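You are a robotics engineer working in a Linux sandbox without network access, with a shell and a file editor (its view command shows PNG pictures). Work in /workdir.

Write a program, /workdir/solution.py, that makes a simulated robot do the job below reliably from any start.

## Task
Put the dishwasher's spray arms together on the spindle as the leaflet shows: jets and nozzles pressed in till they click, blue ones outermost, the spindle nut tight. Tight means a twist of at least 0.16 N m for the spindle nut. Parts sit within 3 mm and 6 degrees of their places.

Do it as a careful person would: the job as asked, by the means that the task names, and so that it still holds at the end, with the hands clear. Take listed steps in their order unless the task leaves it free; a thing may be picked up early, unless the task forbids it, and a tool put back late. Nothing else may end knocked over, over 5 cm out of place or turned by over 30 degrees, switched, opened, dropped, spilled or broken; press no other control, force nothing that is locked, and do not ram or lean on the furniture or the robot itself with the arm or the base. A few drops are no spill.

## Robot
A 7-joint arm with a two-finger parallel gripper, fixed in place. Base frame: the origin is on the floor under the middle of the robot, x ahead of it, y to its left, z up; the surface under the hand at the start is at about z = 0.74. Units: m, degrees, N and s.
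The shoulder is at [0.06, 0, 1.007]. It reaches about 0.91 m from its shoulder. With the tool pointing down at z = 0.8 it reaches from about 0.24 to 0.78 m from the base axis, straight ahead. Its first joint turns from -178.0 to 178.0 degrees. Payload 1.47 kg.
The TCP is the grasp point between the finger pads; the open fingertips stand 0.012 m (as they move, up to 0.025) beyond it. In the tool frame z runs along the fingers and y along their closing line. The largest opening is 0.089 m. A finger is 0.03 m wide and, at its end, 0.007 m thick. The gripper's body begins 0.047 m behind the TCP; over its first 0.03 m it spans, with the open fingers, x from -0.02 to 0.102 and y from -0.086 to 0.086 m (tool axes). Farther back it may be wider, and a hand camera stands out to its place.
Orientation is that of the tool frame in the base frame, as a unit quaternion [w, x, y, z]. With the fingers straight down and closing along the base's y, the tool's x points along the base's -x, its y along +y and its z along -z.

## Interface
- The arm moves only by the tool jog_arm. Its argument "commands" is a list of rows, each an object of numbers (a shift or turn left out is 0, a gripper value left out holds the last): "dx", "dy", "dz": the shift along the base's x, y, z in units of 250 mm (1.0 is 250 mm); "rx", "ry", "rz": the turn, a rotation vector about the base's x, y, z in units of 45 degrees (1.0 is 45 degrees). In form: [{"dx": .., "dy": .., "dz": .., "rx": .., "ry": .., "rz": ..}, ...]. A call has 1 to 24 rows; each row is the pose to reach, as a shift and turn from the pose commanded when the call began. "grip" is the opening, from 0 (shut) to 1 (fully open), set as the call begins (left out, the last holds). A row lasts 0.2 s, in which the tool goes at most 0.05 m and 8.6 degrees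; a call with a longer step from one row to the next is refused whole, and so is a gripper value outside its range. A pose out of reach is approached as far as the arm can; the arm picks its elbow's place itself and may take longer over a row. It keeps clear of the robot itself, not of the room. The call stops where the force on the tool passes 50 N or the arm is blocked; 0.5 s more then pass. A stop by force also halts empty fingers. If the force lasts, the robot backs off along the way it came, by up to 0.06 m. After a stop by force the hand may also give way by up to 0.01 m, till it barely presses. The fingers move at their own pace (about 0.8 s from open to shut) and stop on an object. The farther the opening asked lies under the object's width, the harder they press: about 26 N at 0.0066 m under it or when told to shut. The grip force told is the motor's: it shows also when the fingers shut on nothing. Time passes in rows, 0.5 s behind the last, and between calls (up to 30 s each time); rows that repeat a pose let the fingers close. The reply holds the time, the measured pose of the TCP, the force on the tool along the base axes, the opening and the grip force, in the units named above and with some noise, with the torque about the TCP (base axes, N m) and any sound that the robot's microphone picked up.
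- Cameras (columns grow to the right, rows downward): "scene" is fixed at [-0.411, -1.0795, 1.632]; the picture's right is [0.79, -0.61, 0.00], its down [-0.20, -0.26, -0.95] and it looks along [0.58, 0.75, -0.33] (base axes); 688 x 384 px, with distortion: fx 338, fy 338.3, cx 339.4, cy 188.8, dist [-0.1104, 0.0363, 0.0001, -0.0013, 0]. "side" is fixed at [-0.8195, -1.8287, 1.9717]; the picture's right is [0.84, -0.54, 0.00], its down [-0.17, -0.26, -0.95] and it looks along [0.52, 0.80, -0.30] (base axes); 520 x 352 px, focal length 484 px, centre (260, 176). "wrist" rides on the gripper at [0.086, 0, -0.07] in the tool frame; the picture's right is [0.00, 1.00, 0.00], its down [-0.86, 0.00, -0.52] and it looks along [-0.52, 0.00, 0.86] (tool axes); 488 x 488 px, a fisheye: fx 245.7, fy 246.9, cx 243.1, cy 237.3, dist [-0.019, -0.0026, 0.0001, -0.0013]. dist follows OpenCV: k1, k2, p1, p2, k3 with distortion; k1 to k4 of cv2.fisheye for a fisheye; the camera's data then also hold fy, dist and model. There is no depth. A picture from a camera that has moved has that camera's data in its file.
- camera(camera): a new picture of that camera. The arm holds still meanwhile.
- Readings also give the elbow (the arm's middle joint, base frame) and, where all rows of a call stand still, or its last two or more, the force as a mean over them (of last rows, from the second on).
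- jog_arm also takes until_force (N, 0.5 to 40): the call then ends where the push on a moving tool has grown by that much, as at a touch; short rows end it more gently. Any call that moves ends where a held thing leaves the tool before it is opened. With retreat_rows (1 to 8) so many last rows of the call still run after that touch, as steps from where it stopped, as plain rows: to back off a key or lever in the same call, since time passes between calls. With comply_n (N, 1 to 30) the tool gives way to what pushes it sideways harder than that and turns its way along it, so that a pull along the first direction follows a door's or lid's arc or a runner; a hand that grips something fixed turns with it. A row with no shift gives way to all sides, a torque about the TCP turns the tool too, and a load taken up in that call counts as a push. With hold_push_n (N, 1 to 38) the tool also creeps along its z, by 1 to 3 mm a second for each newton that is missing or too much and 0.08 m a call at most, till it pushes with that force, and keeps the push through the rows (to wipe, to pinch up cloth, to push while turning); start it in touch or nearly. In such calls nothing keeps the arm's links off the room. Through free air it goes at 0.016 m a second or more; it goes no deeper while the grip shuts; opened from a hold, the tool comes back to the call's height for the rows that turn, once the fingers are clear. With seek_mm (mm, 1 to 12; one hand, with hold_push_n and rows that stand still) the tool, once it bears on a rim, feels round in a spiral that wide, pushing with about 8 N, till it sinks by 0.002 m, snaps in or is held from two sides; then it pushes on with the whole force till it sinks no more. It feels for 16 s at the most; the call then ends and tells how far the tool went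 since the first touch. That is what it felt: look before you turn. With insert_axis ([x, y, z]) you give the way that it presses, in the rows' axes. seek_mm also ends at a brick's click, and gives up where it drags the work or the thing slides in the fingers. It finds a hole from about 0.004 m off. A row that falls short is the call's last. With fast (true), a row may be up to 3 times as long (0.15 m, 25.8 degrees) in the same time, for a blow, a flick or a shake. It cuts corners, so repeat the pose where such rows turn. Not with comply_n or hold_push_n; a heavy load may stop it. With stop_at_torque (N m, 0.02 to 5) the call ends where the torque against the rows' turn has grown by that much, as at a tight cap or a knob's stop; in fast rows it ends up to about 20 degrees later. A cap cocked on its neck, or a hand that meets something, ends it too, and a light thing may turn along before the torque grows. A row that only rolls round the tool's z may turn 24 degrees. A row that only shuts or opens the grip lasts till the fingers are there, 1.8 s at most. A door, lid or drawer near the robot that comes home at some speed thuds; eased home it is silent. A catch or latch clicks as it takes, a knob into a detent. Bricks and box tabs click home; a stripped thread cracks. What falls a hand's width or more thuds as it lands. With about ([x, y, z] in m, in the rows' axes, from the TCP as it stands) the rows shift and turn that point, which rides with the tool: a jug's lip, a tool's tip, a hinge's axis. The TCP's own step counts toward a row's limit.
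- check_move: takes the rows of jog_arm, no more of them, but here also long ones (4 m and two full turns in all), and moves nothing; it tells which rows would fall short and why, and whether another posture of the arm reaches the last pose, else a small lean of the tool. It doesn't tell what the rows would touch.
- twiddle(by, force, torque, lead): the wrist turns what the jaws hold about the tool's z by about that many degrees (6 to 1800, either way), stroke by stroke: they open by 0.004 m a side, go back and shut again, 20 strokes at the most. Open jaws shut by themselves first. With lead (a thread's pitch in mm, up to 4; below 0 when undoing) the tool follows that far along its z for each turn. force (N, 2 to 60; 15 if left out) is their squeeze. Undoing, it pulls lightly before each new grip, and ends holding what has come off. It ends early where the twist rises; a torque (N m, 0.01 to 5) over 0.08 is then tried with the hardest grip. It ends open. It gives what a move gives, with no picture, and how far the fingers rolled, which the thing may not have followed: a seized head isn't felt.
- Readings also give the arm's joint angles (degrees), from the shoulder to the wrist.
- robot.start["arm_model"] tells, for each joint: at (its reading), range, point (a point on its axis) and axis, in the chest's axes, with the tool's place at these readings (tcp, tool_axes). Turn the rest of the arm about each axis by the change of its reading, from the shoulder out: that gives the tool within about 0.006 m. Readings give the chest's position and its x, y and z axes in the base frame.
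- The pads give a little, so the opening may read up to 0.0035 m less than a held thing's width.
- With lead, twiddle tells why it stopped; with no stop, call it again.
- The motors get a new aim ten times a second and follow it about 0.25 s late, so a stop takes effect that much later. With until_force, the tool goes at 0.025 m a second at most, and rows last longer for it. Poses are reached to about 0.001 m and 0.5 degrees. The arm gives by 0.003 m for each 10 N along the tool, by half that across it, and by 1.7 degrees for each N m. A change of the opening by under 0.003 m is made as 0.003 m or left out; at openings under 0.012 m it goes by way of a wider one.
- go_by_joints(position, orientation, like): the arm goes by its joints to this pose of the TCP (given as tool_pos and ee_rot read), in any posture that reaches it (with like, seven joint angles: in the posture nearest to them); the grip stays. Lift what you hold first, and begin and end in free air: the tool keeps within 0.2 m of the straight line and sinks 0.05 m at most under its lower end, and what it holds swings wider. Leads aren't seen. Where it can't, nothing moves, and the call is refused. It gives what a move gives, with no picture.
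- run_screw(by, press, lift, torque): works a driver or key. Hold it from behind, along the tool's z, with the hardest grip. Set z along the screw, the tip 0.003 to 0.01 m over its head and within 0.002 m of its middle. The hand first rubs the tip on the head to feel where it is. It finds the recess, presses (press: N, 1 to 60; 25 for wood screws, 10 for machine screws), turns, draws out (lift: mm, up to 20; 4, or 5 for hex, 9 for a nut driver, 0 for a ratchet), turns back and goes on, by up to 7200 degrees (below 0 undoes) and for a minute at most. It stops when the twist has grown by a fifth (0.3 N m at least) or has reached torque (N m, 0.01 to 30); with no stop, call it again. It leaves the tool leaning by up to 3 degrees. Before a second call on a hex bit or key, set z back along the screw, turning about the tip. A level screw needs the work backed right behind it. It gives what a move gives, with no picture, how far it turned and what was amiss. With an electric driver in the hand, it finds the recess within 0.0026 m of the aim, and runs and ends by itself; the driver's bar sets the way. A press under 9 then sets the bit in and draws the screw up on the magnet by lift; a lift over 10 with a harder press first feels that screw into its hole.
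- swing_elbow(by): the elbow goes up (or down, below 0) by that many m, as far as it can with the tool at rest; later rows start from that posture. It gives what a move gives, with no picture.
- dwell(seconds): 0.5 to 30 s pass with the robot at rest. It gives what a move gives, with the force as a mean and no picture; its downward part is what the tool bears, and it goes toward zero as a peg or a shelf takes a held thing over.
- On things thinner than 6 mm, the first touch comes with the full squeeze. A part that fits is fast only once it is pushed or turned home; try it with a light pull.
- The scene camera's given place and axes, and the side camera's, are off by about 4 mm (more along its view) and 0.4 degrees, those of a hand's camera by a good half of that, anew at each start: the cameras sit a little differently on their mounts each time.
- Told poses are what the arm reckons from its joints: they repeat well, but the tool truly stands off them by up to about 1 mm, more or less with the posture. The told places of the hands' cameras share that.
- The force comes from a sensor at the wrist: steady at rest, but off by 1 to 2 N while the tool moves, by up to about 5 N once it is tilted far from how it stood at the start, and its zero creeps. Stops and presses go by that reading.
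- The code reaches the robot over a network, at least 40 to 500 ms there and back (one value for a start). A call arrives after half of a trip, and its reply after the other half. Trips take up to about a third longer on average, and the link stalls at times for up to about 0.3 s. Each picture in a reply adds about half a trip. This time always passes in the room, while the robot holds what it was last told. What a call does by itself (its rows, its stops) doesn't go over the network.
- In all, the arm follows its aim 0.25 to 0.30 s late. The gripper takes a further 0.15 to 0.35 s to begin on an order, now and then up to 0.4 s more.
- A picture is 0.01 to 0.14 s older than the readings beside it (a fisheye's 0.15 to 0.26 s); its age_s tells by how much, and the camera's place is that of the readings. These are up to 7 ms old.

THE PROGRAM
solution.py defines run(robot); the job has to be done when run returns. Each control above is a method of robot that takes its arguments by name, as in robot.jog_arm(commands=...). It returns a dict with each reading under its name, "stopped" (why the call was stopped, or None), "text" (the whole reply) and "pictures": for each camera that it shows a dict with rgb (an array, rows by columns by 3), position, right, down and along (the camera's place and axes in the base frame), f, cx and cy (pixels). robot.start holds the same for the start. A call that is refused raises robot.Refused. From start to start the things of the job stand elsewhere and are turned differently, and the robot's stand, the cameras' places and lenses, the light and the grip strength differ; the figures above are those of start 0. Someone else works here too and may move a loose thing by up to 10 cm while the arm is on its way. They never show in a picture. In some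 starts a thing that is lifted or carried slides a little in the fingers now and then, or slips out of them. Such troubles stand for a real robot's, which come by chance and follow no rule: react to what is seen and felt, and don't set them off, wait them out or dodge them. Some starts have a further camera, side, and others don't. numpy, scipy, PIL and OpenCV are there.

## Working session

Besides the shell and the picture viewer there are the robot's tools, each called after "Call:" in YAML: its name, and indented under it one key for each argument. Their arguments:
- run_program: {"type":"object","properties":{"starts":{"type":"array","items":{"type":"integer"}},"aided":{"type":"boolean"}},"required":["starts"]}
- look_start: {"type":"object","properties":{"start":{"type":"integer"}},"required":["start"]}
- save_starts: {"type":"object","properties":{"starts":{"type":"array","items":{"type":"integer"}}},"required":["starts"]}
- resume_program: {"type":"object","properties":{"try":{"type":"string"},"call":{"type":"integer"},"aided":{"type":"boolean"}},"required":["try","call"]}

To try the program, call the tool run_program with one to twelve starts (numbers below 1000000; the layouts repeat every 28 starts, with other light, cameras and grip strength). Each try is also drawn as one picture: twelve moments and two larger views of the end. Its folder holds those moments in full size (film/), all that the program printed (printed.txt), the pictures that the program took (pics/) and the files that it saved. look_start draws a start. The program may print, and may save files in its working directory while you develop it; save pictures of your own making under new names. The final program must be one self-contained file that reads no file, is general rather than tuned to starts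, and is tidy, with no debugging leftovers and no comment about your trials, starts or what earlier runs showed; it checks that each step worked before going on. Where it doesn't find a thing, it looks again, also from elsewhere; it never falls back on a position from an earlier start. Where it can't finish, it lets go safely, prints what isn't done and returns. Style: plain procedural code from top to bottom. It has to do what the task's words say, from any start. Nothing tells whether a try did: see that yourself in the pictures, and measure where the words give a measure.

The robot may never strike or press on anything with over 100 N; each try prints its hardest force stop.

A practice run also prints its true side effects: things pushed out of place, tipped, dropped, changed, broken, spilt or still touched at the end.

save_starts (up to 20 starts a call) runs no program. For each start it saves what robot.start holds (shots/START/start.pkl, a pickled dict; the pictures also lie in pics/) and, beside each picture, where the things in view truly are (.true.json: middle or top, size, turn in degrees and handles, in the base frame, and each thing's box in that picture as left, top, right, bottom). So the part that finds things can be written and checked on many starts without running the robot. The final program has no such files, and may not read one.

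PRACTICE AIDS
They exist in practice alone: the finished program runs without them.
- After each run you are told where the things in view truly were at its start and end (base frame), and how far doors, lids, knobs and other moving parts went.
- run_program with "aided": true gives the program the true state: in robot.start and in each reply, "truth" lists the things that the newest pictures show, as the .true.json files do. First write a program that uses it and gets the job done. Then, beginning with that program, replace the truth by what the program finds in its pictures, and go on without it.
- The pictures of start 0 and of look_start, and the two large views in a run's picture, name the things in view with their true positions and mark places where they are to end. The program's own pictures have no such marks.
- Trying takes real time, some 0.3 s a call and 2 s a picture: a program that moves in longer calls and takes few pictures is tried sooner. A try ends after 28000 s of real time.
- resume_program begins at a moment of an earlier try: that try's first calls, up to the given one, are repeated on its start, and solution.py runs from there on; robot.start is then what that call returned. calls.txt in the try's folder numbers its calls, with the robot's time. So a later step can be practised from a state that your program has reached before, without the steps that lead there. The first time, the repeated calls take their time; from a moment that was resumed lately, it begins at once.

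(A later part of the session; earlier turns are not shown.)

```bash
cd /workdir; cat src/c_world.py src/h_plan.py; cat tmp/lg.sh tmp/f.sh
```

```text
# ---------------------------------------------------------------- what stands where

WORLD = {}
WIDEST = 0.0888


def tip_of(width):
    """How far the fingertips stand beyond the TCP at this opening."""
    return np.sqrt(0.055 ** 2 - (width / 2 - 0.009) ** 2) - 0.030


def corners(low, high):
    return np.array([[x, y, z] for x in (low[0], high[0]) for y in (low[1], high[1]) for z in (low[2], high[2])])


def block(centre, half, R=EYE3):
    return np.array(centre, float), R, np.array(half, float), 0.0


def drum(p, R, radius, bottom, top):
    return p + R[:, 2] * (top + bottom) / 2, R, np.array([0, 0, (top - bottom) / 2]), radius


def hull_of(solid, margin=0.0):
    centre, R, half, radius = solid
    half = half + margin
    if radius:
        return centre + np.vstack([circle(s * half[2] * Z, radius + margin, 16)[:, :3] for s in (1, -1)]) @ R.T
    return centre + corners(-half, half) @ R.T


def solids_of(part):
    kind, p, R = part['kind'], part['p'], part['R']
    if kind in ARMS:
        arm = ARMS[kind]
        body = block(p + R[:, 2] * arm['deck'] * MM / 2, np.array([arm['reach'], arm['side'] + 0.5, arm['deck'] / 2]) * MM, R)
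        heads = [drum(p + R @ hole, R, 0.009, 0, 0.014) for hole in part.get('filled', ())]
        return [body, drum(p, R, arm['hub'] * MM, 0, arm['top'] * MM)] + heads
    profile = PROFILES[kind]
    return [drum(p, R, max(r0, r1) * MM, h0 * MM, h1 * MM) for (r0, h0), (r1, h1) in zip(profile, profile[1:]) if h1 > h0]


def solids(without=()):
    """Everything that the hand has to keep clear of."""
    parts = [part for part in WORLD['parts'] if not any(part is other for other in without)]
    return [*WORLD['fixed'].values(), *WORLD['strange'], *(solid for part in parts for solid in solids_of(part))]


def clearance(points, radii, among):
    """The least gap between sets of balls and the given solids, as far as it is under some centimetres."""
    least = np.full(points.shape[:-2], 0.05)
    low, high = points.reshape(-1, 3).min(0), points.reshape(-1, 3).max(0)
    for centre, R, half, radius in among:
        if np.any(np.maximum(low - centre, centre - high) - np.abs(R) @ half > radius + np.max(radii) + 0.05):
            continue
        d = np.abs((points - centre) @ R) - half
        flat = np.hypot(np.maximum(d[..., 0], 0), np.maximum(d[..., 1], 0)) + np.minimum(np.maximum(d[..., 0], d[..., 1]), 0) - radius
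        gap = np.hypot(np.maximum(flat, 0), np.maximum(d[..., 2], 0)) + np.minimum(np.maximum(flat, d[..., 2]), 0)
        least = np.minimum(least, (gap - radii).min(-1))
    return least


def hand_balls(width):
    """Balls that fill the hand, as x, y, z and radius in the tool's frame; the bulky parts with some room to spare."""
    tip, half, balls = tip_of(width) / MM, width / 2 / MM, []
    for s in (1, -1):
        balls += [(x, s * (half + 3.5), tip - z, 3.5) for x in np.linspace(-12.5, 12.5, 6) for z in (3.5, 8, 13, 19, 26, 33)]
        balls += [(x, s * (half + y), tip - 0.5, 0.5) for x in (-15, 15) for y in (0.5, 6.5)]
        balls += [(x * (13 - r), s * (half + y), tip - z, r) for x in (-1, 0, 1) for y, z, r in ((7, 7, 4.2), (7, 14, 6.5), (8, 24, 8), (9, 34, 9))]
        balls += [(x, s * (half + y), tip - z, r) for x in (-8, 0, 8) for y, z, r in ((11, 46, 11), (25, 61, 13))]
        balls += [(0, s * (half + 27), tip - 75, 18)] + [(x, s * (0.85 * half + 39), tip - 80, 10) for x in (-10, 10)]
        balls += [(-50, s * 12, z, 7) for z in (-83, -97, -111)]
    balls += [(x, y, -55, 10) for x in (-12, 12, 22) for y in (-12, 0, 12)]
    balls += [(0, y, -66, 25) for y in (-40, -20, 0, 20, 40)] + [(0, y, -93, 36) for y in (-25, 0, 25)]
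    balls += [(0, 0, -125, 47), (0, 0, -160, 52), (0, 0, -200, 52), (0, 0, -245, 56), (90, 0, -78, 30), (60, 0, -105, 24), (-38, 0, -97, 19)]
    return np.array(balls) * MM


def part_balls(part):
    balls = []
    for centre, R, half, radius in solids_of(part):
        size = radius or half[1]
        balls += [np.r_[centre + x * R[:, 0], size] for x in np.linspace(-1, 1, int(half[0] / 0.008) + 1) * max(half[0] - size, 0)]
    return np.array(balls)


def hand_gap(p, R, balls, among):
    return clearance(p[..., None, :] + balls[:, :3] @ np.swapaxes(R, -1, -2), balls[:, 3], among)

# ---------------------------------------------------------------- choosing grasps

HOVER = 0.06
STRAIN = 9.0


def is_upright(part):
    return part['R'][2, 2] > 0.7


def is_lying(part):
    return abs(part['R'][2, 2]) < 0.7


def hull_of_part(part):
    return np.vstack([hull_of(solid) for solid in solids_of(part)])


def floor_under(part):
    """The height of the top that a part rests on."""
    lowest = part['p'][2] if is_upright(part) else hull_of_part(part)[:, 2].min()
    return lowest if lowest > TABLE + 0.005 else TABLE


def holds(part, skew):
    """Where the pads can meet a part: that point, the width there and the tool's heading."""
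    kind, p, R = part['kind'], part['p'], part['R']
    if kind in ARMS:
        return [(p + R @ [x * MM, 0, ARMS[kind]['deck'] * 0.7 * MM], girth(kind), heading(R[:, 0]) + turn)
                for x in (0, 12, -12, 26, -26) for turn in (0, 180)]
    bottom, top = PROFILES[kind][0][1] * MM, PROFILES[kind][-1][1] * MM
    if not is_lying(part):
        return [(p + R[:, 2] * top * (0.7 if is_upright(part) else 0.35), girth(kind), yaw) for yaw in range(0, 360, 15)]
    yaw, middle = heading(R[:, 2]), middle_of(part)
    if skew:
        spans = [(turn, (hull_of_part(part) - middle) @ rot(2, turn)[:, 1]) for turn in range(0, 360, 15)]
        return [(middle + rot(2, turn)[:, 1] * (span.max() + span.min()) / 2, round(np.ptp(span), 3), turn) for turn, span in spans]
    return ([(p + R[:, 2] * (0.0066 if kind in PLUGS else top / 2), girth(kind), yaw + turn) for turn in (0, 180)]
            + [(middle, top - bottom, yaw + turn) for turn in (90, 270)])


def fingertips(width):
    return corners((-0.0155, -width / 2 - 0.007, tip_of(width)), (0.0155, width / 2 + 0.007, tip_of(width)))


def grasps(part, among, skew):
    """Grasps that keep the fingers off everything else, each with its cost; the arm's reach is not yet weighed."""
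    found, floor = [], floor_under(part)
    rolls = (0, 6, -6, 12, -12) if (part['kind'] in ARMS or is_lying(part)) and not skew else (0,)
    for spot, width, yaw in holds(part, skew):
        for pitch, roll, inset in itertools.product((-10, -5, 0, 12, 25, 38, 50) + (60,) * skew, rolls, (5, 10, 15, 25)):
            R = tool(yaw, pitch, roll)
            p = spot - R @ [(inset - 15) * MM, 0, tip_of(width)]
            lowest = (p + fingertips(width + 0.004) @ R.T)[:, 2].min()
            depth = (lowest - floor - 0.001) / -R[2, 2]
            if depth > 0.0025:
                cost = (roll / 6) ** 2 + max(0.0055 - depth, 0) / 0.001 + (pitch / 60) ** 2 + abs(inset - 15) / 20
                if part['kind'] in ARMS:
                    cost += (norm((spot - part['p'])[:2]) / 0.02) ** 2
                found.append(dict(p=p + R[:, 2] * min(depth, 0.022), R=R, width=width, cost=cost, skew=skew))
    others, kept = [s for s in among if s is not WORLD['fixed']['table']], []
    for width in {g['width'] for g in found}:
        group = [g for g in found if g['width'] == width]
        p, R = np.array([g['p'] for g in group]), np.array([g['R'] for g in group])
        body = np.array([ball for ball in hand_balls(width) if ball[2] < -0.045])
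        off_table = hand_gap(p, R, body, [WORLD['fixed']['table']]) > 0.004
        for play in (0.014, 0.007):
            gap = np.min([hand_gap(p + z * Z, R, hand_balls(width + play), others) for z in (0, 0.01, 0.025, 0.04, HOVER)], 0)
            kept += [dict(g, open=width + play, cost=g['cost'] + (play < 0.01) + (max(0.006 - room, 0) / 0.003) ** 2)
                     for g, room, fine in zip(group, gap, off_table) if fine and room > (0.003 if play > 0.01 else 0.0008)]
    return sorted(kept, key=lambda g: g['cost'])


def strain_at(p, R, among, rise, near=None, limit=STRAIN):
    """The posture for hovering over a pose, and the strain of coming down from there."""
    q, high = best_posture(p + rise * Z, R, among, near)
    if high > limit:
        return None, np.inf
    low, strain = best_posture(p, R, among, q, 1 / 10)
    return (q, max(high, strain)) if strain <= limit and norm(low - q) < 60 else (None, np.inf)


def swing(a, b):
    """The least turn that takes direction a to b."""
    return turned(unit(np.cross(a, b)) * angle_between(a, b))


def gripped(part, p, R):
    """A part's pose in the frame of a tool that shuts on it at p, R: the pads centre it and turn it square."""
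    held = dict(part, p=(part['p'] - p) @ R, R=R.T @ part['R'], down=-Z @ R)
    middle, side, axis = middle_of(held), held['R'][:, 1], held['R'][:, 2]
    if part['kind'] in ARMS:
        turn = swing(side, Y * np.sign(side[1]))
    else:
        turn = swing(axis, axis * [1, 0, 1] if abs(axis[1]) < 0.8 else Y * np.sign(axis[1]))
    return dict(held, p=middle * [1, 0, 1] + turn @ (held['p'] - middle), R=turn @ held['R'])


def hand_for(held, p, R):
    """The tool's pose that brings a held part to p, R."""
    turn = R @ held['R'].T
    return p - turn @ held['p'], turn


def can_seat(held):
    """Whether a grasp leaves the part's seating face free and lets the camera look down on it."""
    axis, tips = held['R'][:, 2], fingertips(girth(held['kind']))
    if held['kind'] == 'nut':
        return axis[2] < -0.998 and abs(held['p'][0]) < 0.002
    level = abs(axis[1]) < 0.25 and axis[0] > -0.1 and axis[2] < 0.1
    return level and ((tips * [1, 0, 1] - held['p']) @ axis).min() > 0.0004


def deliveries(held, seat, among, least=0.0015, limit=STRAIN):
    """The turns about a seat's axis in which the hand can bring a held part down on it, each with its cost and posture."""
    balls, found = hand_balls(girth(held['kind']) + 0.008), []
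    balls[:, 3] -= 0.003 * (balls[:, 3] < 0.004)
    below = [solid for solid in among if solid[0][2] + solid[2][2] < seat['p'][2] - 0.016]
    outward = heading(seat['R'].T @ seat['p']) - heading(held['R'].T @ (X + Z))
    for spin in (0, 180) if held['kind'] in ARMS else outward + np.arange(-90, 91, 15):
        R = seat['R'] @ rot(2, spin)
        p, turn = hand_for(held, seat['p'], R)
        gap = hand_gap(p + np.linspace(0, seat['rise'], 8)[:, None] * Z, turn, balls, among).min()
        pressed = hand_gap(*hand_for(held, seat['p'] - seat['sag'] * Z, seat['tilt'] @ R), balls, below)
        if min(gap, pressed) > least:
            q, strain = strain_at(p, turn, among, seat['rise'], limit=limit)
            if q is not None:
                found.append((strain + (max(0.012 - pressed, 0) / 0.006) ** 2 + (max(0.004 - gap, 0) / 0.003) ** 2, R, q))
    return found


def plan(part, among, weigh=lambda held: 0, skew=False, limit=STRAIN):
    """The cheapest grasp, with the cost of what follows it given by weigh; None if there is none."""
    best, tried, body = None, 0, part_balls(part)
    if hand_gap(np.arange(0.03, 0.15, 0.01)[:, None] * Z, EYE3, body, among).min() < -0.003:
        return None
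    for grasp in grasps(part, among, skew):
        if tried > 60 or (best and grasp['cost'] > best['total'] - 2):
            break
        if any(norm(grasp['p'] - p) < 0.008 and norm(turn_of(grasp['R'] @ R.T)) < 20 for p, R in WORLD['failed']):
            continue
        after = weigh(gripped(part, grasp['p'], grasp['R']))
        if np.isfinite(after) and not (best and grasp['cost'] + after > best['total']):
            q, strain = strain_at(grasp['p'], grasp['R'], among, HOVER, joints(), limit)
            tried += bool(best)
            if q is not None and not (best and grasp['cost'] + after + strain >= best['total']):
                best = dict(grasp, q=q, total=grasp['cost'] + after + strain)
    return best


def plan_direct(part, seat, among):
    """A grasp in which the part can go straight to its seat."""
    strains = {}

    def weigh(held):
        if not can_seat(held):
            return np.inf
        key = tuple(np.round(np.r_[held['p'] * 300, held['R'][:, 2] * 20]))
        if key not in strains:
            strains[key] = min((way[0] for way in deliveries(held, seat, among)), default=np.inf)
        return strains[key]

    return plan(part, among, weigh)


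#!/bin/bash
# usage: lg.sh RUN from to [width]
awk -v a=$2 -v b=$3 '/^[0-9]+ /{n=$1+0} n>=a&&n<=b' /workdir/runs/$1/log.txt | sed 's/stopped in row \([0-9]*\): touch.*/touch \1/; s/until_force/uf/' | cut -c1-${4:-170}
sed 's/stopped in row \([0-9]*\): touch.*\(heard.*\)/touch \1 \2/; s/stopped in row \([0-9]*\): touch.*/touch \1/; s/line<press_in<run//; s/until_force/uf/' | cut -c1-${1:-150}
```

```bash
cd /workdir; cat runs/034_start49/printed.txt | head -50; grep -n "PRINT\|STEP\|TAKE" runs/034_start49/log.txt | cut -c1-200
```

```text
grey jet: the grey jet is no longer where it was
nozzle: stopped in row 3: the arm was blocked (hand on something outside); the commanded pose is now the measured one
nozzle: the arm fell short of its aim
nozzle: stopped in row 5: the arm was blocked (hand on something outside); the commanded pose is now the measured one
nozzle: the arm fell short of its aim
nozzle: stopped in row 5: the arm was blocked (hand on something outside); the commanded pose is now the measured one
nozzle: the arm fell short of its aim
nozzle: stopped in row 5: the arm was blocked (hand on something outside); the commanded pose is now the measured one
nozzle: the arm fell short of its aim
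not done: nozzle, nut
the arm does not get there
46:    STEP ('ring', None, None)
47:    TAKE ring [ 445.94 -388.87  745.02] axis [0. 0. 1.] tool [ 0.62  0.   -0.79] total 3.39 False
70:    STEP ('wide arm', None, None)
71:    TAKE nozzle [660.53 -19.64 747.52] axis [ 0.18  0.98 -0.01] tool [ 0.  0. -1.] total 0.00 False
90:    TAKE nut [ 589.68 -268.8   748.85] axis [0. 0. 1.] tool [ 0.  0. -1.] total 0.04 False
109:    TAKE wide arm [ 514.81 -190.13  739.93] axis [0. 0. 1.] tool [-0.01 -0.42 -0.91] total 0.56 False
134:    STEP ('grey jet', 'wide arm', array([0.05, 0.  , 0.02]))
135:    TAKE grey jet [507.79 141.29 749.18] axis [-0.6  -0.8  -0.02] tool [ 0.1   0.14 -0.98] total 7.95 False
160:    STEP ('grey jet', 'wide arm', array([-0.05,  0.  ,  0.02]))
161:    TAKE grey jet [464.07  41.51 748.9 ] axis [ 0.09 -1.   -0.01] tool [-0.01  0.09 -1.  ] total 1.93 False
174:    PRINT grey jet: the grey jet is no longer where it was
212:    STEP ('grey jet', 'wide arm', array([-0.05,  0.  ,  0.02]))
213:    TAKE grey jet [485.35 -30.38 749.06] axis [ 0.15 -0.99  0.  ] tool [ 0. -0. -1.] total 2.45 False
240:    STEP ('grey jet', 'wide arm', array([0.1 , 0.  , 0.02]))
241:    TAKE grey jet [590.62  -6.43 749.03] axis [ 0.95  0.3  -0.  ] tool [ 0.06 -0.2  -0.98] total 9.59 False
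254:    TAKE grey jet [796.25 192.16 748.68] axis [-0.73 -0.68 -0.03] tool [ 0.13 -0.02 -0.99] total 8.92 False
282:    STEP ('grey jet', 'wide arm', array([-0.1 ,  0.  ,  0.02]))
283:    TAKE grey jet [590.09  -6.81 748.86] axis [ 0.95  0.3  -0.02] tool [ 0.08  0.03 -1.  ] total 0.81 False
305:    TAKE grey jet [500.06 -74.31 749.23] axis [ 0.87  0.5  -0.01] tool [-0.08 -0.04 -1.  ] total 1.31 False
329:    STEP ('blue jet', 'wide arm', array([0.15, 0.  , 0.02]))
330:    TAKE blue jet [511.74 192.97 749.06] axis [-0.98  0.19 -0.01] tool [ 0.09 -0.02 -1.  ] total 2.70 False
358:    STEP ('blue jet', 'wide arm', array([-0.15,  0.  ,  0.02]))
359:    TAKE blue jet [644.22 258.95 748.94] axis [ 0.02 -1.   -0.01] tool [-0.    0.09 -1.  ] total 0.96 False
390:    STEP ('spacer', None, None)
402:    TAKE spacer [ 627.62 -357.81  751.79] axis [0. 0. 1.] tool [ 0.  0. -1.] total 0.11 False
413:    TAKE spacer [ 627.62 -357.81  751.79] axis [0. 0. 1.] tool [-0. -0. -1.] total 0.08 False
436:    STEP ('narrow arm', None, None)
437:    TAKE narrow arm [ 740.11 -119.45  739.97] axis [0. 0. 1.] tool [-0.  0. -1.] total 0.02 False
459:    STEP ('nozzle', 'narrow arm', array([0.06, 0.  , 0.01]))
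460:    TAKE nozzle [437.92 -35.56 747.44] axis [ 0.01  1.   -0.01] tool [ 0.  0. -1.] total 2.71 False
501:    STEP ('nozzle', 'narrow arm', array([-0.06,  0.  ,  0.01]))
502:    TAKE nozzle [ 418.19 -119.99  747.49] axis [ 0.15  0.99 -0.01] tool [ 0.  0. -1.] total 2.81 False
539:    STEP ('nozzle', 'narrow arm', array([0.12, 0.  , 0.01]))
540:    TAKE nozzle [ 579.01 -107.8   747.45] axis [ 0.69 -0.72 -0.01] tool [-0. -0. -1.] total 0.28 False
561:    TAKE nozzle [ 500.58 -114.22  747.68] axis [ 0.5  -0.87 -0.  ] tool [ 0. -0. -1.] total 0.73 False
599:    STEP ('nozzle', 'narrow arm', array([-0.12,  0.  ,  0.01]))
600:    TAKE nozzle [670.36  51.79 747.47] axis [-0.39 -0.92  0.  ] tool [ 0.  0. -1.] total 1.08 False
613:    PRINT nozzle: stopped in row 3: the arm was blocked (hand on something outside); the commanded pose is now the measured one
616:    PRINT nozzle: the arm fell short of its aim
619:    PRINT nozzle: stopped in row 5: the arm was blocked (hand on something outside); the commanded pose is now the measured one
622:    PRINT nozzle: the arm fell short of its aim
625:    PRINT nozzle: stopped in row 5: the arm was blocked (hand on something outside); the commanded pose is now the measured one
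628:    PRINT nozzle: the arm fell short of its aim
631:    PRINT nozzle: stopped in row 5: the arm was blocked (hand on something outside); the commanded pose is now the measured one
634:    PRINT nozzle: the arm fell short of its aim
635:    PRINT not done: nozzle, nut
677:    PRINT the arm does not get there
```

View /workdir/runs/034_start49/film.png

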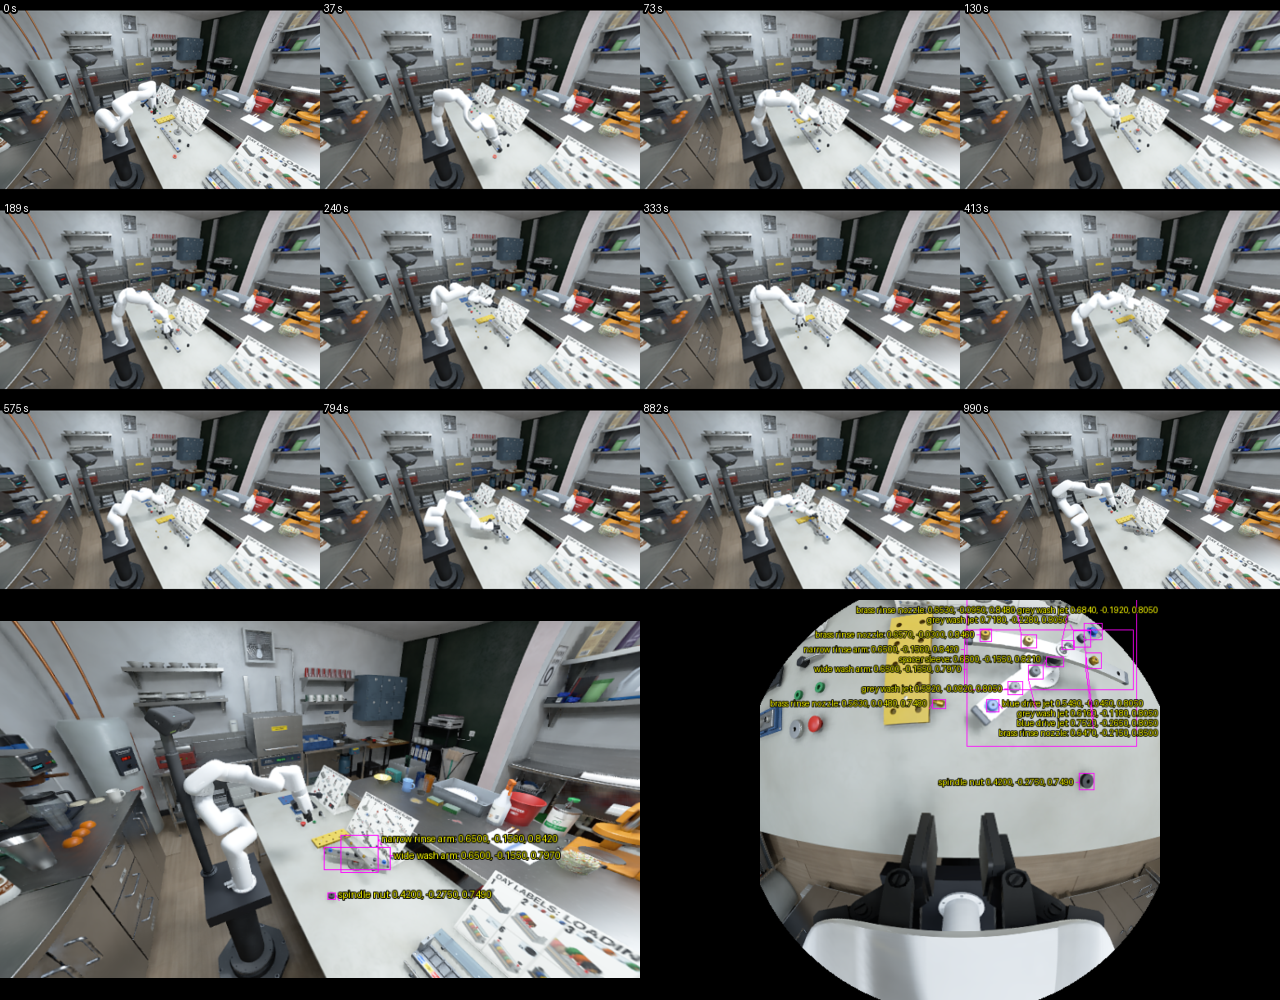

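```bash
cd /workdir; sed -n 585,640p runs/034_start49/log.txt | cut -c1-260
```

```text
    arm narrow arm 0.64 [0.17 0.21 1.06] 59.96 [-6.16  0.  ]
    tip [-6.29  0.04  2.62] axis [-0.45  0.08 57.3 ]
    deck 7.79 1.50
409 877s bear_down<slide<enter {'hold_push_n': 4.0, 'insert_axis': [0, 0, -1]} [707.7 -28.8 862. ] e F[-0.7, -1.7, 3.9] w14.8  
410 880s bear_down<slide<enter {'hold_push_n': 4.0, 'insert_axis': [0, 0, -1]} [709.6 -26.7 860.9] e F[-1.5, -3.2, 3.6] w14.8  
411 882s bear_down<slide<enter {'hold_push_n': 4.0, 'insert_axis': [0, 0, -1]} [709.7 -26.4 861. ] e F[-2.8, -5.9, 3.7] w14.8  
412 884s slide<enter<set_in  [708.8 -26.3 860.7] e F[-0.3, -2.4, 3.7] w14.8  
413 886s line<lower<enter {'until_force': 5} [709.1 -27.1 856. ] e[ 0.3 -0.8  7.3] F[-0.6, -1.6, 4.5] w14.8 stopped in row 7: touch; the commanded pose now lies on the row's line, as far along as the tool got 
    drop 6.60
414 890s line<lower<set_in {'until_force': 19} [711.9 -28.5 847.9] e[ 2.8 -1.4 21.9] F[0.3, -1.2, 6.8] w14.8 stopped in row 15: touch; the commanded pose now lies on the row's line, as far along as the tool got ['heard: snap']
415 892s line<set_in<press_in  [708.2 -27.6 862.8] e[-1.  -1.2 -3.2] F[-1.1, -2.9, 1.3] w14.8  
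416 893s line<set_in<press_in  [708.5 -27.7 865.7] e[-0.7 -1.3 -0.3] F[-2.6, -4.9, 0.3] w14.8  
417 895s grip<let_go<set_in  [708.4 -27.7 865.5] e[-0.8 -1.3 -0.5] F[0.2, -1.0, 1.4] w23.6  
418 897s line<set_in<press_in  [709.8 -25.4 896.7] e[0.6 1.  0.7] F[0.1, -0.7, 1.0] w23.6  
    STEP ('nozzle', 'narrow arm', array([-0.12,  0.  ,  0.01]))
    TAKE nozzle [670.36  51.79 747.47] axis [-0.39 -0.92  0.  ] tool [ 0.  0. -1.] total 1.08 False
419 899s grip<take<move_aside  [709.7 -25.5 896.4] e[0.5 0.9 0.4] F[0.1, -0.7, 1.1] w29.6  
420 902s line<travel<take  [ 710.5  -24.1 1060.2] e[0.8 1.4 0.2] F[0.0, -1.0, 1.3] w29.6  
421 907s by_joints<travel<take  [665.2  38.  940.7] e[0.8 0.1 0.7] F[0.1, 0.0, -0.1] w29.6   q[ -6.  28.  13.  84.  -6.  69. -59.]
422 909s line<travel<take  [664.   37.7 826.1] e[-0.4 -0.2  0.1] F[-0.3, 0.4, -0.2] w29.6  
423 PIC look<take<move_aside cpu 106
424 912s line<take<move_aside  [664.2  38.1 801.3] e[0.1 0.  0.3] F[-0.5, 0.2, -0.2] w29.6  
425 914s line<take<move_aside {'until_force': 5} [664.4  38.5 766.6] e[0.3 0.4 0.6] F[-0.2, -0.3, -0.2] w29.6  
426 PIC look<take<move_aside cpu 106
    beside 0.50 [0.37 0.04 0.65] 1.66
427 916s line<take<move_aside  [665.3  38.  766.5] e[0.4 0.  0.5] F[-0.1, -0.2, -0.2] w29.6  
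428 918s grip<take<move_aside  [665.4  38.  766.7] e[0.5 0.  0.7] F[-0.1, -0.1, -0.2] w15.2  
429 920s line<take<move_aside  [653.4  39.1 784.6] e[-11.5   1.1 -41.4] F[0.7, -0.3, -9.3] w15.2 stopped in row 3: the arm was blocked (hand on something outside); the commanded pose is now the measured one ['stops so far: 1']
    PRINT nozzle: stopped in row 3: the arm was blocked (hand on something outside); the commanded pose is now the measured one
430 922s free_hand<run<run {'seconds': 1} [652.4  39.2 784.3] e F[0.3, -0.3, -8.7] w15.2  ['stops so far: 1']
431 924s line<free_hand<run  [643.1  39.4 788.2] e[ -9.3   0.2 -26.1] F[0.8, -0.7, -31.5] w15.2  ['stops so far: 1']
    PRINT nozzle: the arm fell short of its aim
432 926s free_hand<run<run {'seconds': 1} [643.1  39.1 788.7] e F[0.6, -1.8, -31.9] w15.2  ['stops so far: 1']
433 929s line<free_hand<run  [629.8  39.2 788.7] e[-13.3   0.1 -30. ] F[0.8, -3.0, -23.3] w14.8 stopped in row 5: the arm was blocked (hand on something outside); the commanded pose is now the measured one ['stops so far: 2']
    PRINT nozzle: stopped in row 5: the arm was blocked (hand on something outside); the commanded pose is now the measured one
434 931s free_hand<run<run {'seconds': 1} [629.2  39.  788.9] e F[0.5, -2.9, -23.4] w14.8  ['stops so far: 2']
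435 933s line<free_hand<run  [620.4  38.2 791.5] e[ -8.8  -0.8 -27.4] F[2.5, -4.5, -33.8] w14.8  ['stops so far: 2']
    PRINT nozzle: the arm fell short of its aim
436 935s free_hand<run<run {'seconds': 1} [620.   38.1 791.6] e F[2.0, -4.4, -33.6] w14.8  ['stops so far: 2']
437 937s line<free_hand<run  [611.3  37.3 791.2] e[ -8.7  -0.8 -30.4] F[1.4, -3.1, -23.9] w14.8 stopped in row 5: the arm was blocked (hand on something outside); the commanded pose is now the measured one ['stops so far: 3']
    PRINT nozzle: stopped in row 5: the arm was blocked (hand on something outside); the commanded pose is now the measured one
438 939s free_hand<run<run {'seconds': 1} [610.3  37.  790.8] e F[1.1, -2.3, -24.1] w14.8  ['stops so far: 3']
439 941s line<free_hand<run  [600.3  35.  792.6] e[-10.   -2.  -28.2] F[2.9, -5.9, -34.0] w14.8  ['stops so far: 3']
    PRINT nozzle: the arm fell short of its aim
440 943s free_hand<run<run {'seconds': 1} [599.8  34.9 792.9] e F[2.0, -6.3, -34.6] w14.8  ['stops so far: 3']
441 946s line<free_hand<run  [590.7  33.1 792.8] e[ -9.1  -1.8 -30.1] F[1.3, -3.4, -25.2] w14.8 stopped in row 5: the arm was blocked (hand on something outside); the commanded pose is now the measured one ['stops so far: 4']
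    PRINT nozzle: stopped in row 5: the arm was blocked (hand on something outside); the commanded pose is now the measured one
442 948s free_hand<run<run {'seconds': 1} [590.2  32.9 792.8] e F[0.8, -3.1, -24.8] w14.8  ['stops so far: 4']
443 950s line<free_hand<run  [581.5  30.3 795.2] e[ -8.7  -2.6 -27.6] F[3.8, -7.6, -35.9] w14.8  ['stops so far: 4']
    PRINT nozzle: the arm fell short of its aim
    PRINT not done: nozzle, nut
444 952s free_hand<withdraw<run {'seconds': 1} [581.1  30.1 795.3] e F[2.8, -7.9, -35.5] w14.8  ['stops so far: 4']
445 954s line<free_hand<withdraw  [572.6  27.6 795.8] e[ -8.5  -2.5 -29.5] F[1.6, -2.5, -27.1] w14.8 stopped in row 5: the arm was blocked (hand on something outside); the commanded pose is now the measured one ['stops so far: 5']
446 956s line<lower<withdraw {'until_force': 5} [572.6  27.7 795.5] e[ 0.   0.1 55.5] F[0.7, -2.3, -24.5] w14.8 stopped in row 3: touch; the commanded pose now lies on the row's line, as far along as the tool got ['stops so far: 5']
447 958s grip<let_go<withdraw  [572.7  31.6 795.7] e[0.1 3.9 0.2] F[-1.3, 2.7, -5.8] w27.0  ['stops so far: 5']
448 960s line<travel<withdraw  [573.1  31.5 859. ] e[ 0.4 -0.1 -1. ] F[0.4, 0.3, 0.0] w26.2  ['stops so far: 5']
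```

```bash
cd /workdir; cat src/i_survey.py; cat src/e_shapes.py; ls runs/034_start49/pics | tail -8
```

```text
# ---------------------------------------------------------------- looking around

def camera_over(x, y, z, pitch, yaw=0.0):
    R = tool(yaw, pitch)
    return np.array([x, y, z]) - R @ CAMERA_AT, R


def close_views(views, p, most=4):
    ranked = sorted(views, key=lambda view: -worth(view, p))
    return ranked[:1] + [view for view in ranked[1:most] if worth(view, p) > 0.1]


def locate(kind, views, low, high, yaws, avoid, model=None):
    """Finds a big thing by its outline and measures it."""
    score, p, R = search(kind, views, low, high, yaws, avoid)
    note('locate', kind, score)
    if score < 0.45:
        raise Trouble(f'the {model or kind} is not to be seen')
    freedoms = shifts(3 * MM, X, Y) + shifts(0.3 * MM, Z) + turns(2, Z) * (len(yaws) > 1)
    p, R, _ = fit(model or kind, p, R, close_views(views, p), freedoms)
    return dict(kind=model or kind, p=p, R=R)


def map_fixtures(views):
    fixed = WORLD['fixed']
    rack = locate('rack', views, (0.45, -0.4), (0.85, 0.6), range(-8, 9, 2), ())
    fixed['rack'] = block(rack['p'] + 0.008 * Z, (0.125, 0.045, 0.008), rack['R'])
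    spindle = locate('foot', views, (0.45, rack['p'][1] - 0.5), (0.85, rack['p'][1]), [0], [fixed['rack']], 'spindle')
    fixed.update({f'spindle {i}': solid for i, solid in enumerate(solids_of(spindle))})
    WORLD['spindle'] = p = np.r_[spindle['p'][:2], TABLE]
    WORLD['area'] = np.array([0.26, p[1] - 0.53]), np.array([1.0, p[1] + 0.53])


def map_arms(views, kinds):
    for kind in kinds:
        avoid = [solid for name, solid in WORLD['fixed'].items() if name != 'table']
        avoid += [solid for part in WORLD['parts'] if part['kind'] in ARMS for solid in solids_of(part)]
        WORLD['parts'].append(locate(kind, views, *WORLD['area'], np.arange(0, 180, 1.5), avoid))


def strange_things(views, side):
    """Blocks around whatever stands where the next work place begins; the longer a thing, the higher it is taken to be."""
    middle = WORLD['spindle'] + [-0.05, side * 0.53, 0]
    grid = level_grid(middle - [0.2, 0.08, 0], middle + [0.2, 0.08, 0], 2 * MM, TABLE + 0.005)
    own = clearance(grid[..., None, :], 0, [solid for part in WORLD['parts'] for solid in solids_of(part)]) < 0.015
    busy = ndimage.uniform_filter(np.abs(edge_field(close_views(views, middle, 2), grid)), 3) * ~own > 0.5
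    labels, count = ndimage.label(ndimage.binary_fill_holes(busy))
    things = []
    for patch in (grid[labels == i + 1, :2] for i in range(count)):
        if len(patch) > 30:
            half = np.maximum(np.ptp(patch, axis=0) / 2 - 0.005, 0.003)
            things.append(block(np.r_[(patch.min(0) + patch.max(0)) / 2, TABLE], np.r_[half, min(1.3 * half.max(), 0.06)]))
    return things


def map_surroundings(views):
    """Enters the leaflet, which leans back behind the spindle, and the work places to either side."""
    x, y, _ = WORLD['spindle']
    avoid = [solid for solid in solids() if solid is not WORLD['fixed']['table']]
    _, p, R = search('leaflet foot', views, (x + 0.1, y - 0.3), (1.0, y + 0.2), range(-10, 11), avoid)
    lean, near = rot(1, 29.5), close_views(views, p + 0.2 * Y, 2) + close_views(views, p - 0.2 * Y, 2)
    p, R, support = fit('leaflet', p + 0.004 * Z, R @ lean, near, shifts(3 * MM, X, Y) + turns(1, Z), (6, 4, 3, 2, 1.5))
    note('leaflet', support, p)
    WORLD['fixed']['leaflet'] = block(p + R @ [0.003, 0, 0.145], (0.008, 0.212 if support > 0.8 else 0.225, 0.16), R)
    WORLD['fixed']['leaflet stand'] = block(p + R @ [0.05, 0, 0.145], (0.05, 0.195, 0.16), R)
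    for side, name in ((1, 'left'), (-1, 'right')):
        WORLD['strange'] += strange_things(views, side)
        WORLD['fixed'][f'things {name}'] = block((x + 0.05, y + side * 0.85, TABLE), (0.22, 0.25, 0.06))
        WORLD['fixed'][f'leaflet {name}'] = block((x + 0.14, y + side * 0.79, TABLE) + lean @ [0.05, 0, 0.15], (0.05, 0.3, 0.16), lean)


def scan(again):
    """Pictures of the whole work place from two rows of places above it; from other places when it is looked at again."""
    x, y, _ = WORLD['spindle']
    rows = (((0.03, 1.03, 15), (-0.17, 1.03, 18)), ((0.08, 1.0, 15), (-0.22, 0.99, 25)))[again % 2]
    asides = ((-0.3, -0.08, 0.14, 0.34), (-0.36, -0.19, 0.03, 0.22, 0.4))[again % 2]
    grip(WIDEST)
    views = []
    for (ahead, z, pitch), order in zip(rows, (1, -1)):
        for aside in asides[::order]:
            across = np.clip(y + aside, -0.42, 0.45)
            p, R = camera_over(min(x + ahead, np.sqrt(0.85 ** 2 - across ** 2)), across, z, pitch)
            (line if views else travel)(p, R)
            views.append(look())
    return views


def first_look():
    """Calibrates the camera from high above the table, and finds the spindle and the rack."""
    WORLD['fixed']['unseen'] = block((0.75, 0, TABLE), (0.5, 1.5, 0.15))
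    grip(WIDEST)
    pictures = []
    for x, y in ((0.6, -0.15), (0.6, 0.2), (0.62, 0.4), (0.68, 0), (0.6, -0.35)):
        (line if pictures else travel)(*camera_over(x, y, 1.12, 15))
        pictures.append((WORLD['robot'].camera(camera='wrist')['pictures']['wrist'], pose()[0], WORLD['now']['width']))
        if len(pictures) > 1:
            try:
                calibrate([make_view(*picture) for picture in pictures], WORLD['now']['width'])
                map_fixtures([make_view(*picture) for picture in pictures])
            except Trouble:
                continue
            del WORLD['fixed']['unseen']
            return
    raise Trouble('the spindle is not to be seen')


def survey(views):
    """Finds all the parts that are not yet in place."""
    WORLD['parts'] = mounted = [part for part in WORLD['parts'] if part.get('mounted')]
    if not mounted:
        map_fixtures(views)
    map_arms(views, [kind for kind in ARMS if not mounted_part(kind)])
    if 'leaflet' not in WORLD['fixed']:
        map_surroundings(views)
    for part in small_parts(views, *WORLD['area']):
        if part['merit'] > 1.0 and len(loose_parts(part['kind'])) < WORLD['todo'].count(part['kind']):
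            WORLD['parts'].append(part)


def arm_pose(arm, views, tilts):
    """Measures how a mounted arm has turned on the spindle, and how it tilts: about as one of the given tilts."""
    seat, facing, seen = seat_on_spindle(arm['kind'])['p'], heading(arm['R'][:, 0]), []
    WIRES['mounted arm'] = arm_edges(arm['kind'], arm['filled'])
    above = [solid for part in stacked_on(arm) for solid in solids_of(part)]
    for view in close_views(views, seat, 2):
        seen.append(dict(view, clear=view['clear'].copy()))
        for solid in above:
            blot(seen[-1]['clear'], view, hull_of(solid, 0.001))
    for turns_tried in (range(-4, 5, 2), range(-90, 90, 2)):
        tries = []
        for turn, tilt in itertools.product(turns_tried, tilts):
            R, lifted = rot(2, facing + turn) @ rot(1, tilt), seat + abs(np.radians(tilt)) * ARMS[arm['kind']]['hub'] * MM * Z
            freedoms = shifts(0.7 * MM, X, Y) + shifts(0.3 * MM, Z) + turns(3, Z) + turns(1, R[:, 1]) + turns(1.5 if tilt else 0.5, R[:, 0])
            tries.append(fit('mounted arm', lifted, R, seen, freedoms, (5, 3, 2, 1.5, 1.5)))
        p, R, support = max(tries, key=lambda t: t[2] - 0.3 * abs(t[1][2, 0]))
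        note('arm', arm['kind'], support, (p - seat) / MM, heading(R[:, 0]), R[2, :2] * 57.3)
        if support > 0.55:
            break
    if support < 0.4:
        raise Trouble(f"the {arm['kind']} is not to be seen on the spindle")
    return p, R


def measure_arm(arm, views):
    """Brings a mounted arm up to date. It lies level, unless what is in its holes weighs one end down."""
    weight = np.sign(round(sum(hole[0] for hole in arm['filled'] + arm['standing']), 3))
    p, R = arm_pose(arm, views, (0, 4 * weight) if weight else (0,))
    arm.update(p=np.r_[p[:2], arm['p'][2]], R=rot(2, heading(R[:, 0])), slope=R[2, 0])


def mounted_arms():
    return [arm for arm in map(mounted_part, ARMS) if arm]


def doubt_arms():
    """Has the hand keep clear of all that the mounted arms may have swept, till they are measured again."""
    if mounted_arms():
        WORLD['fixed']['swept'] = drum(WORLD['spindle'], EYE3, 0.185, 0.03, 0.125)


def look_at_arms():
    """Measures the mounted arms from above."""
    x, y, _ = WORLD['spindle']
    travel(*camera_over(x - 0.03, y, 1.06, 15))
    grip(WIDEST)
    views = [look()]
    for arm in mounted_arms()[::-1]:
        measure_arm(arm, views)
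    WORLD['fixed'].pop('swept', None)
    return views


def mounted_part(kind):
    return next((part for part in WORLD['parts'] if part['kind'] == kind and part.get('mounted')), None)


def stacked_on(arm):
    return [part for part in WORLD['parts'] if part.get('mounted') and STACK[part['kind']] > STACK[arm['kind']]]


def forget(part):
    WORLD['parts'] = [other for other in WORLD['parts'] if other is not part]


def refresh(view, centre, reach):
    """Brings the small loose parts around a place up to date with a new picture."""
    fresh = [part for part in small_parts([view], centre - reach - 0.02, centre + reach + 0.02) if part['merit'] > 1.1]
    for part in list(WORLD['parts']):
        if part['kind'] in ARMS or part.get('mounted'):
            continue
        spot = middle_of(part)
        same = next((new for new in fresh if new['kind'] == part['kind'] and norm(middle_of(new) - spot) < 0.012), None)
        flat, counts = top_view(view, TINT_OF[part['kind']], level_grid(spot - 0.012, spot + 0.012, MM, spot[2]))
        if same:
            fresh = [new for new in fresh if new is not same]
            if same['merit'] > part['merit'] - 0.15 or norm(spot - centre) < 0.012:
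                part.update(same)
        elif norm((spot - centre)[:2]) < reach and counts.mean() > 0.6 and (flat * counts).mean() < 0.15:
            forget(part)
    WORLD['parts'] += [new for new in fresh if new['merit'] > 1.35 and clearance(middle_of(new)[None], 0, solids()) > 0]


# ---------------------------------------------------------------- the shapes (mm, upright, from the face that they seat on)

JET = [(3.4, -10), (4.8, -8.3), (4.8, 0), (9, 0), (9, 12), (7, 14)]
PROFILES = {
    'grey jet': JET,
    'blue jet': JET,
    'nozzle': [(2.5, -10), (3.8, -8.3), (3.8, 0), (7.5, 0), (7.5, 11), (5.5, 13)],
    'ring': [(18, 0), (18, 10)],
    'spacer': [(12, 0), (12, 24)],
    'nut': [(16, 0), (16, 18)],
    'spindle': [(45, 0), (45, 7), (20, 7), (20, 35), (6, 35), (6, 112), (4, 112), (4, 126)],
}
RIMS = {'ring': [(18, 10), (6.7, 10)], 'spacer': [(12, 24), (6.7, 24)], 'nut': [(4.5, 18)],
        'grey jet': [(7, 14), (2.2, 14)], 'blue jet': [(7, 14), (2.2, 14)], 'nozzle': [(5.5, 13), (1.8, 13)],
        'spindle': [(45, 7), (20, 35), (4, 126)]}
PLUGS = ('grey jet', 'blue jet', 'nozzle')
ARMS = {
    'wide arm': dict(reach=180, side=18, deck=18, hub=17, top=24, bore=5.15, holes=(50, 100, 150), rings=(150,), head=(7, 14), tips=0.07),
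    'narrow arm': dict(reach=155, side=12, deck=14, hub=11, top=18, bore=4.2, holes=(60, 125), rings=(), head=(5.5, 13), tips=0.097),
}
COUNTS = {'ring': 1, 'wide arm': 1, 'grey jet': 4, 'blue jet': 2, 'spacer': 1, 'narrow arm': 1, 'nozzle': 4, 'nut': 1}
RACK_HOLES = [np.array([x, y, 16]) * MM for x in range(-100, 101, 50) for y in (-25, 25)]


def in_metres(edges):
    return np.vstack(edges) * [MM, MM, MM, 1, 1, 1]


def frame(x, y, z, long, short):
    return ([stroke([-x, s * y, z], [x, s * y, z], long) for s in (1, -1)]
            + [stroke([s * x, -y, z], [s * x, y, z], short) for s in (1, -1)])


def holes_of(kind):
    return [np.array([side * x, 0, ARMS[kind]['deck']]) * MM for x in ARMS[kind]['holes'] for side in (1, -1)]


def arm_edges(kind, filled=()):
    """The edges on top of an arm, with a head in place of each hole that is filled."""
    arm = ARMS[kind]
    edges = frame(arm['reach'] - 12, arm['side'], arm['deck'], 50, 10) + [circle(arm['top'] * Z, r) for r in (arm['hub'], 6.7)]
    for hole in holes_of(kind):
        radius, height = arm['head'] if any(norm(hole - other) < MM for other in filled) else (arm['bore'], 0)
        edges += [circle(hole / MM + height * Z, radius)] + [circle(hole / MM, 12.4)] * (round(abs(hole[0]) / MM) in arm['rings'])
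    return in_metres(edges)


WIRES = {kind: arm_edges(kind) for kind in ARMS}
WIRES['rack'] = in_metres(frame(125, 45, 16, 50, 20) + [circle(hole / MM, 6.1, 12) for hole in RACK_HOLES])
WIRES['foot'] = in_metres([circle(7 * Z, 45, 90)])
WIRES['leaflet foot'] = in_metres([stroke([0, -210, 4], [0, 210, 4], 100)])
WIRES['leaflet'] = in_metres([stroke([0, -200, 0], [0, 200, 0], 40)] + [stroke([0, y, 5], [0, y, 200], 40) for y in (-210, 210)])

456_wrist.json
456_wrist.png
459_wrist.json
459_wrist.png
475_wrist.json
475_wrist.png
478_wrist.json
478_wrist.png
```

```bash
cd /workdir; cat tmp/m2.py | head -30; ls runs/034_start49/ | head; grep -n "^42[0-9]\|^43[0-2]" runs/034_start49/calls.txt | head -3; tail -50 runs/034_start49/calls.txt | head -30 | cut -c1-120; python3 - <<'E'
from PIL import Image
a=Image.open('/workdir/runs/034_start49/pics/475_wrist.png');b=Image.open('/workdir/runs/034_start49/pics/478_wrist.png')
o=Image.new('RGB',(1464,732))
o.paste(a.resize((732,732),Image.LANCZOS),(0,0));o.paste(b.resize((732,732),Image.LANCZOS),(732,0));o.save('/workdir/tmp/a.png')
E
```

```text
import sys,glob,pickle,cv2,numpy as np
run=sorted(glob.glob(f'/workdir/runs/{sys.argv[1]}*'),key=len)[0]; x,y,s=map(int,sys.argv[2].split(',')); out=int(sys.argv[3]); cols=int(sys.argv[4]); ims=[]
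for n in sys.argv[5:]:
    im=pickle.load(open(f'{run}/p{n}.pkl','rb'))['pictures']['wrist']['rgb']
    im=cv2.resize(np.ascontiguousarray(im[y:y+s,x:x+s,::-1]),(out,out),interpolation=cv2.INTER_CUBIC); cv2.putText(im,n,(5,18),0,0.6,(0,0,255),2); ims.append(im)
while len(ims)%cols: ims.append(ims[0]*0)
cv2.imwrite('/workdir/tmp/a.png',np.vstack([np.hstack(ims[r:r+cols]) for r in range(0,len(ims),cols)]))
calls.txt
film
film.png
log.txt
p10.pkl
p112.pkl
p115.pkl
p117.pkl
p12.pkl
p123.pkl
420:420 902.4 s jog_arm
421:421 907.1 s go_by_joints
422:422 909.0 s jog_arm
412 883.6 s jog_arm
413 885.9 s jog_arm
414 889.9 s jog_arm
415 892.0 s jog_arm
416 893.4 s jog_arm
417 895.4 s jog_arm
418 897.0 s jog_arm
419 899.4 s jog_arm
420 902.4 s jog_arm
421 907.1 s go_by_joints
422 909.0 s jog_arm
423 909.4 s camera
424 911.5 s jog_arm
425 914.3 s jog_arm
426 914.7 s camera
427 916.4 s jog_arm
428 918.1 s jog_arm
429 920.2 s jog_arm
430 922.1 s dwell
431 924.2 s jog_arm
432 926.1 s dwell
433 928.7 s jog_arm
434 930.6 s dwell
435 932.6 s jog_arm
436 934.6 s dwell
437 937.1 s jog_arm
438 939.0 s dwell
439 941.1 s jog_arm
440 943.0 s dwell
441 945.5 s jog_arm
```

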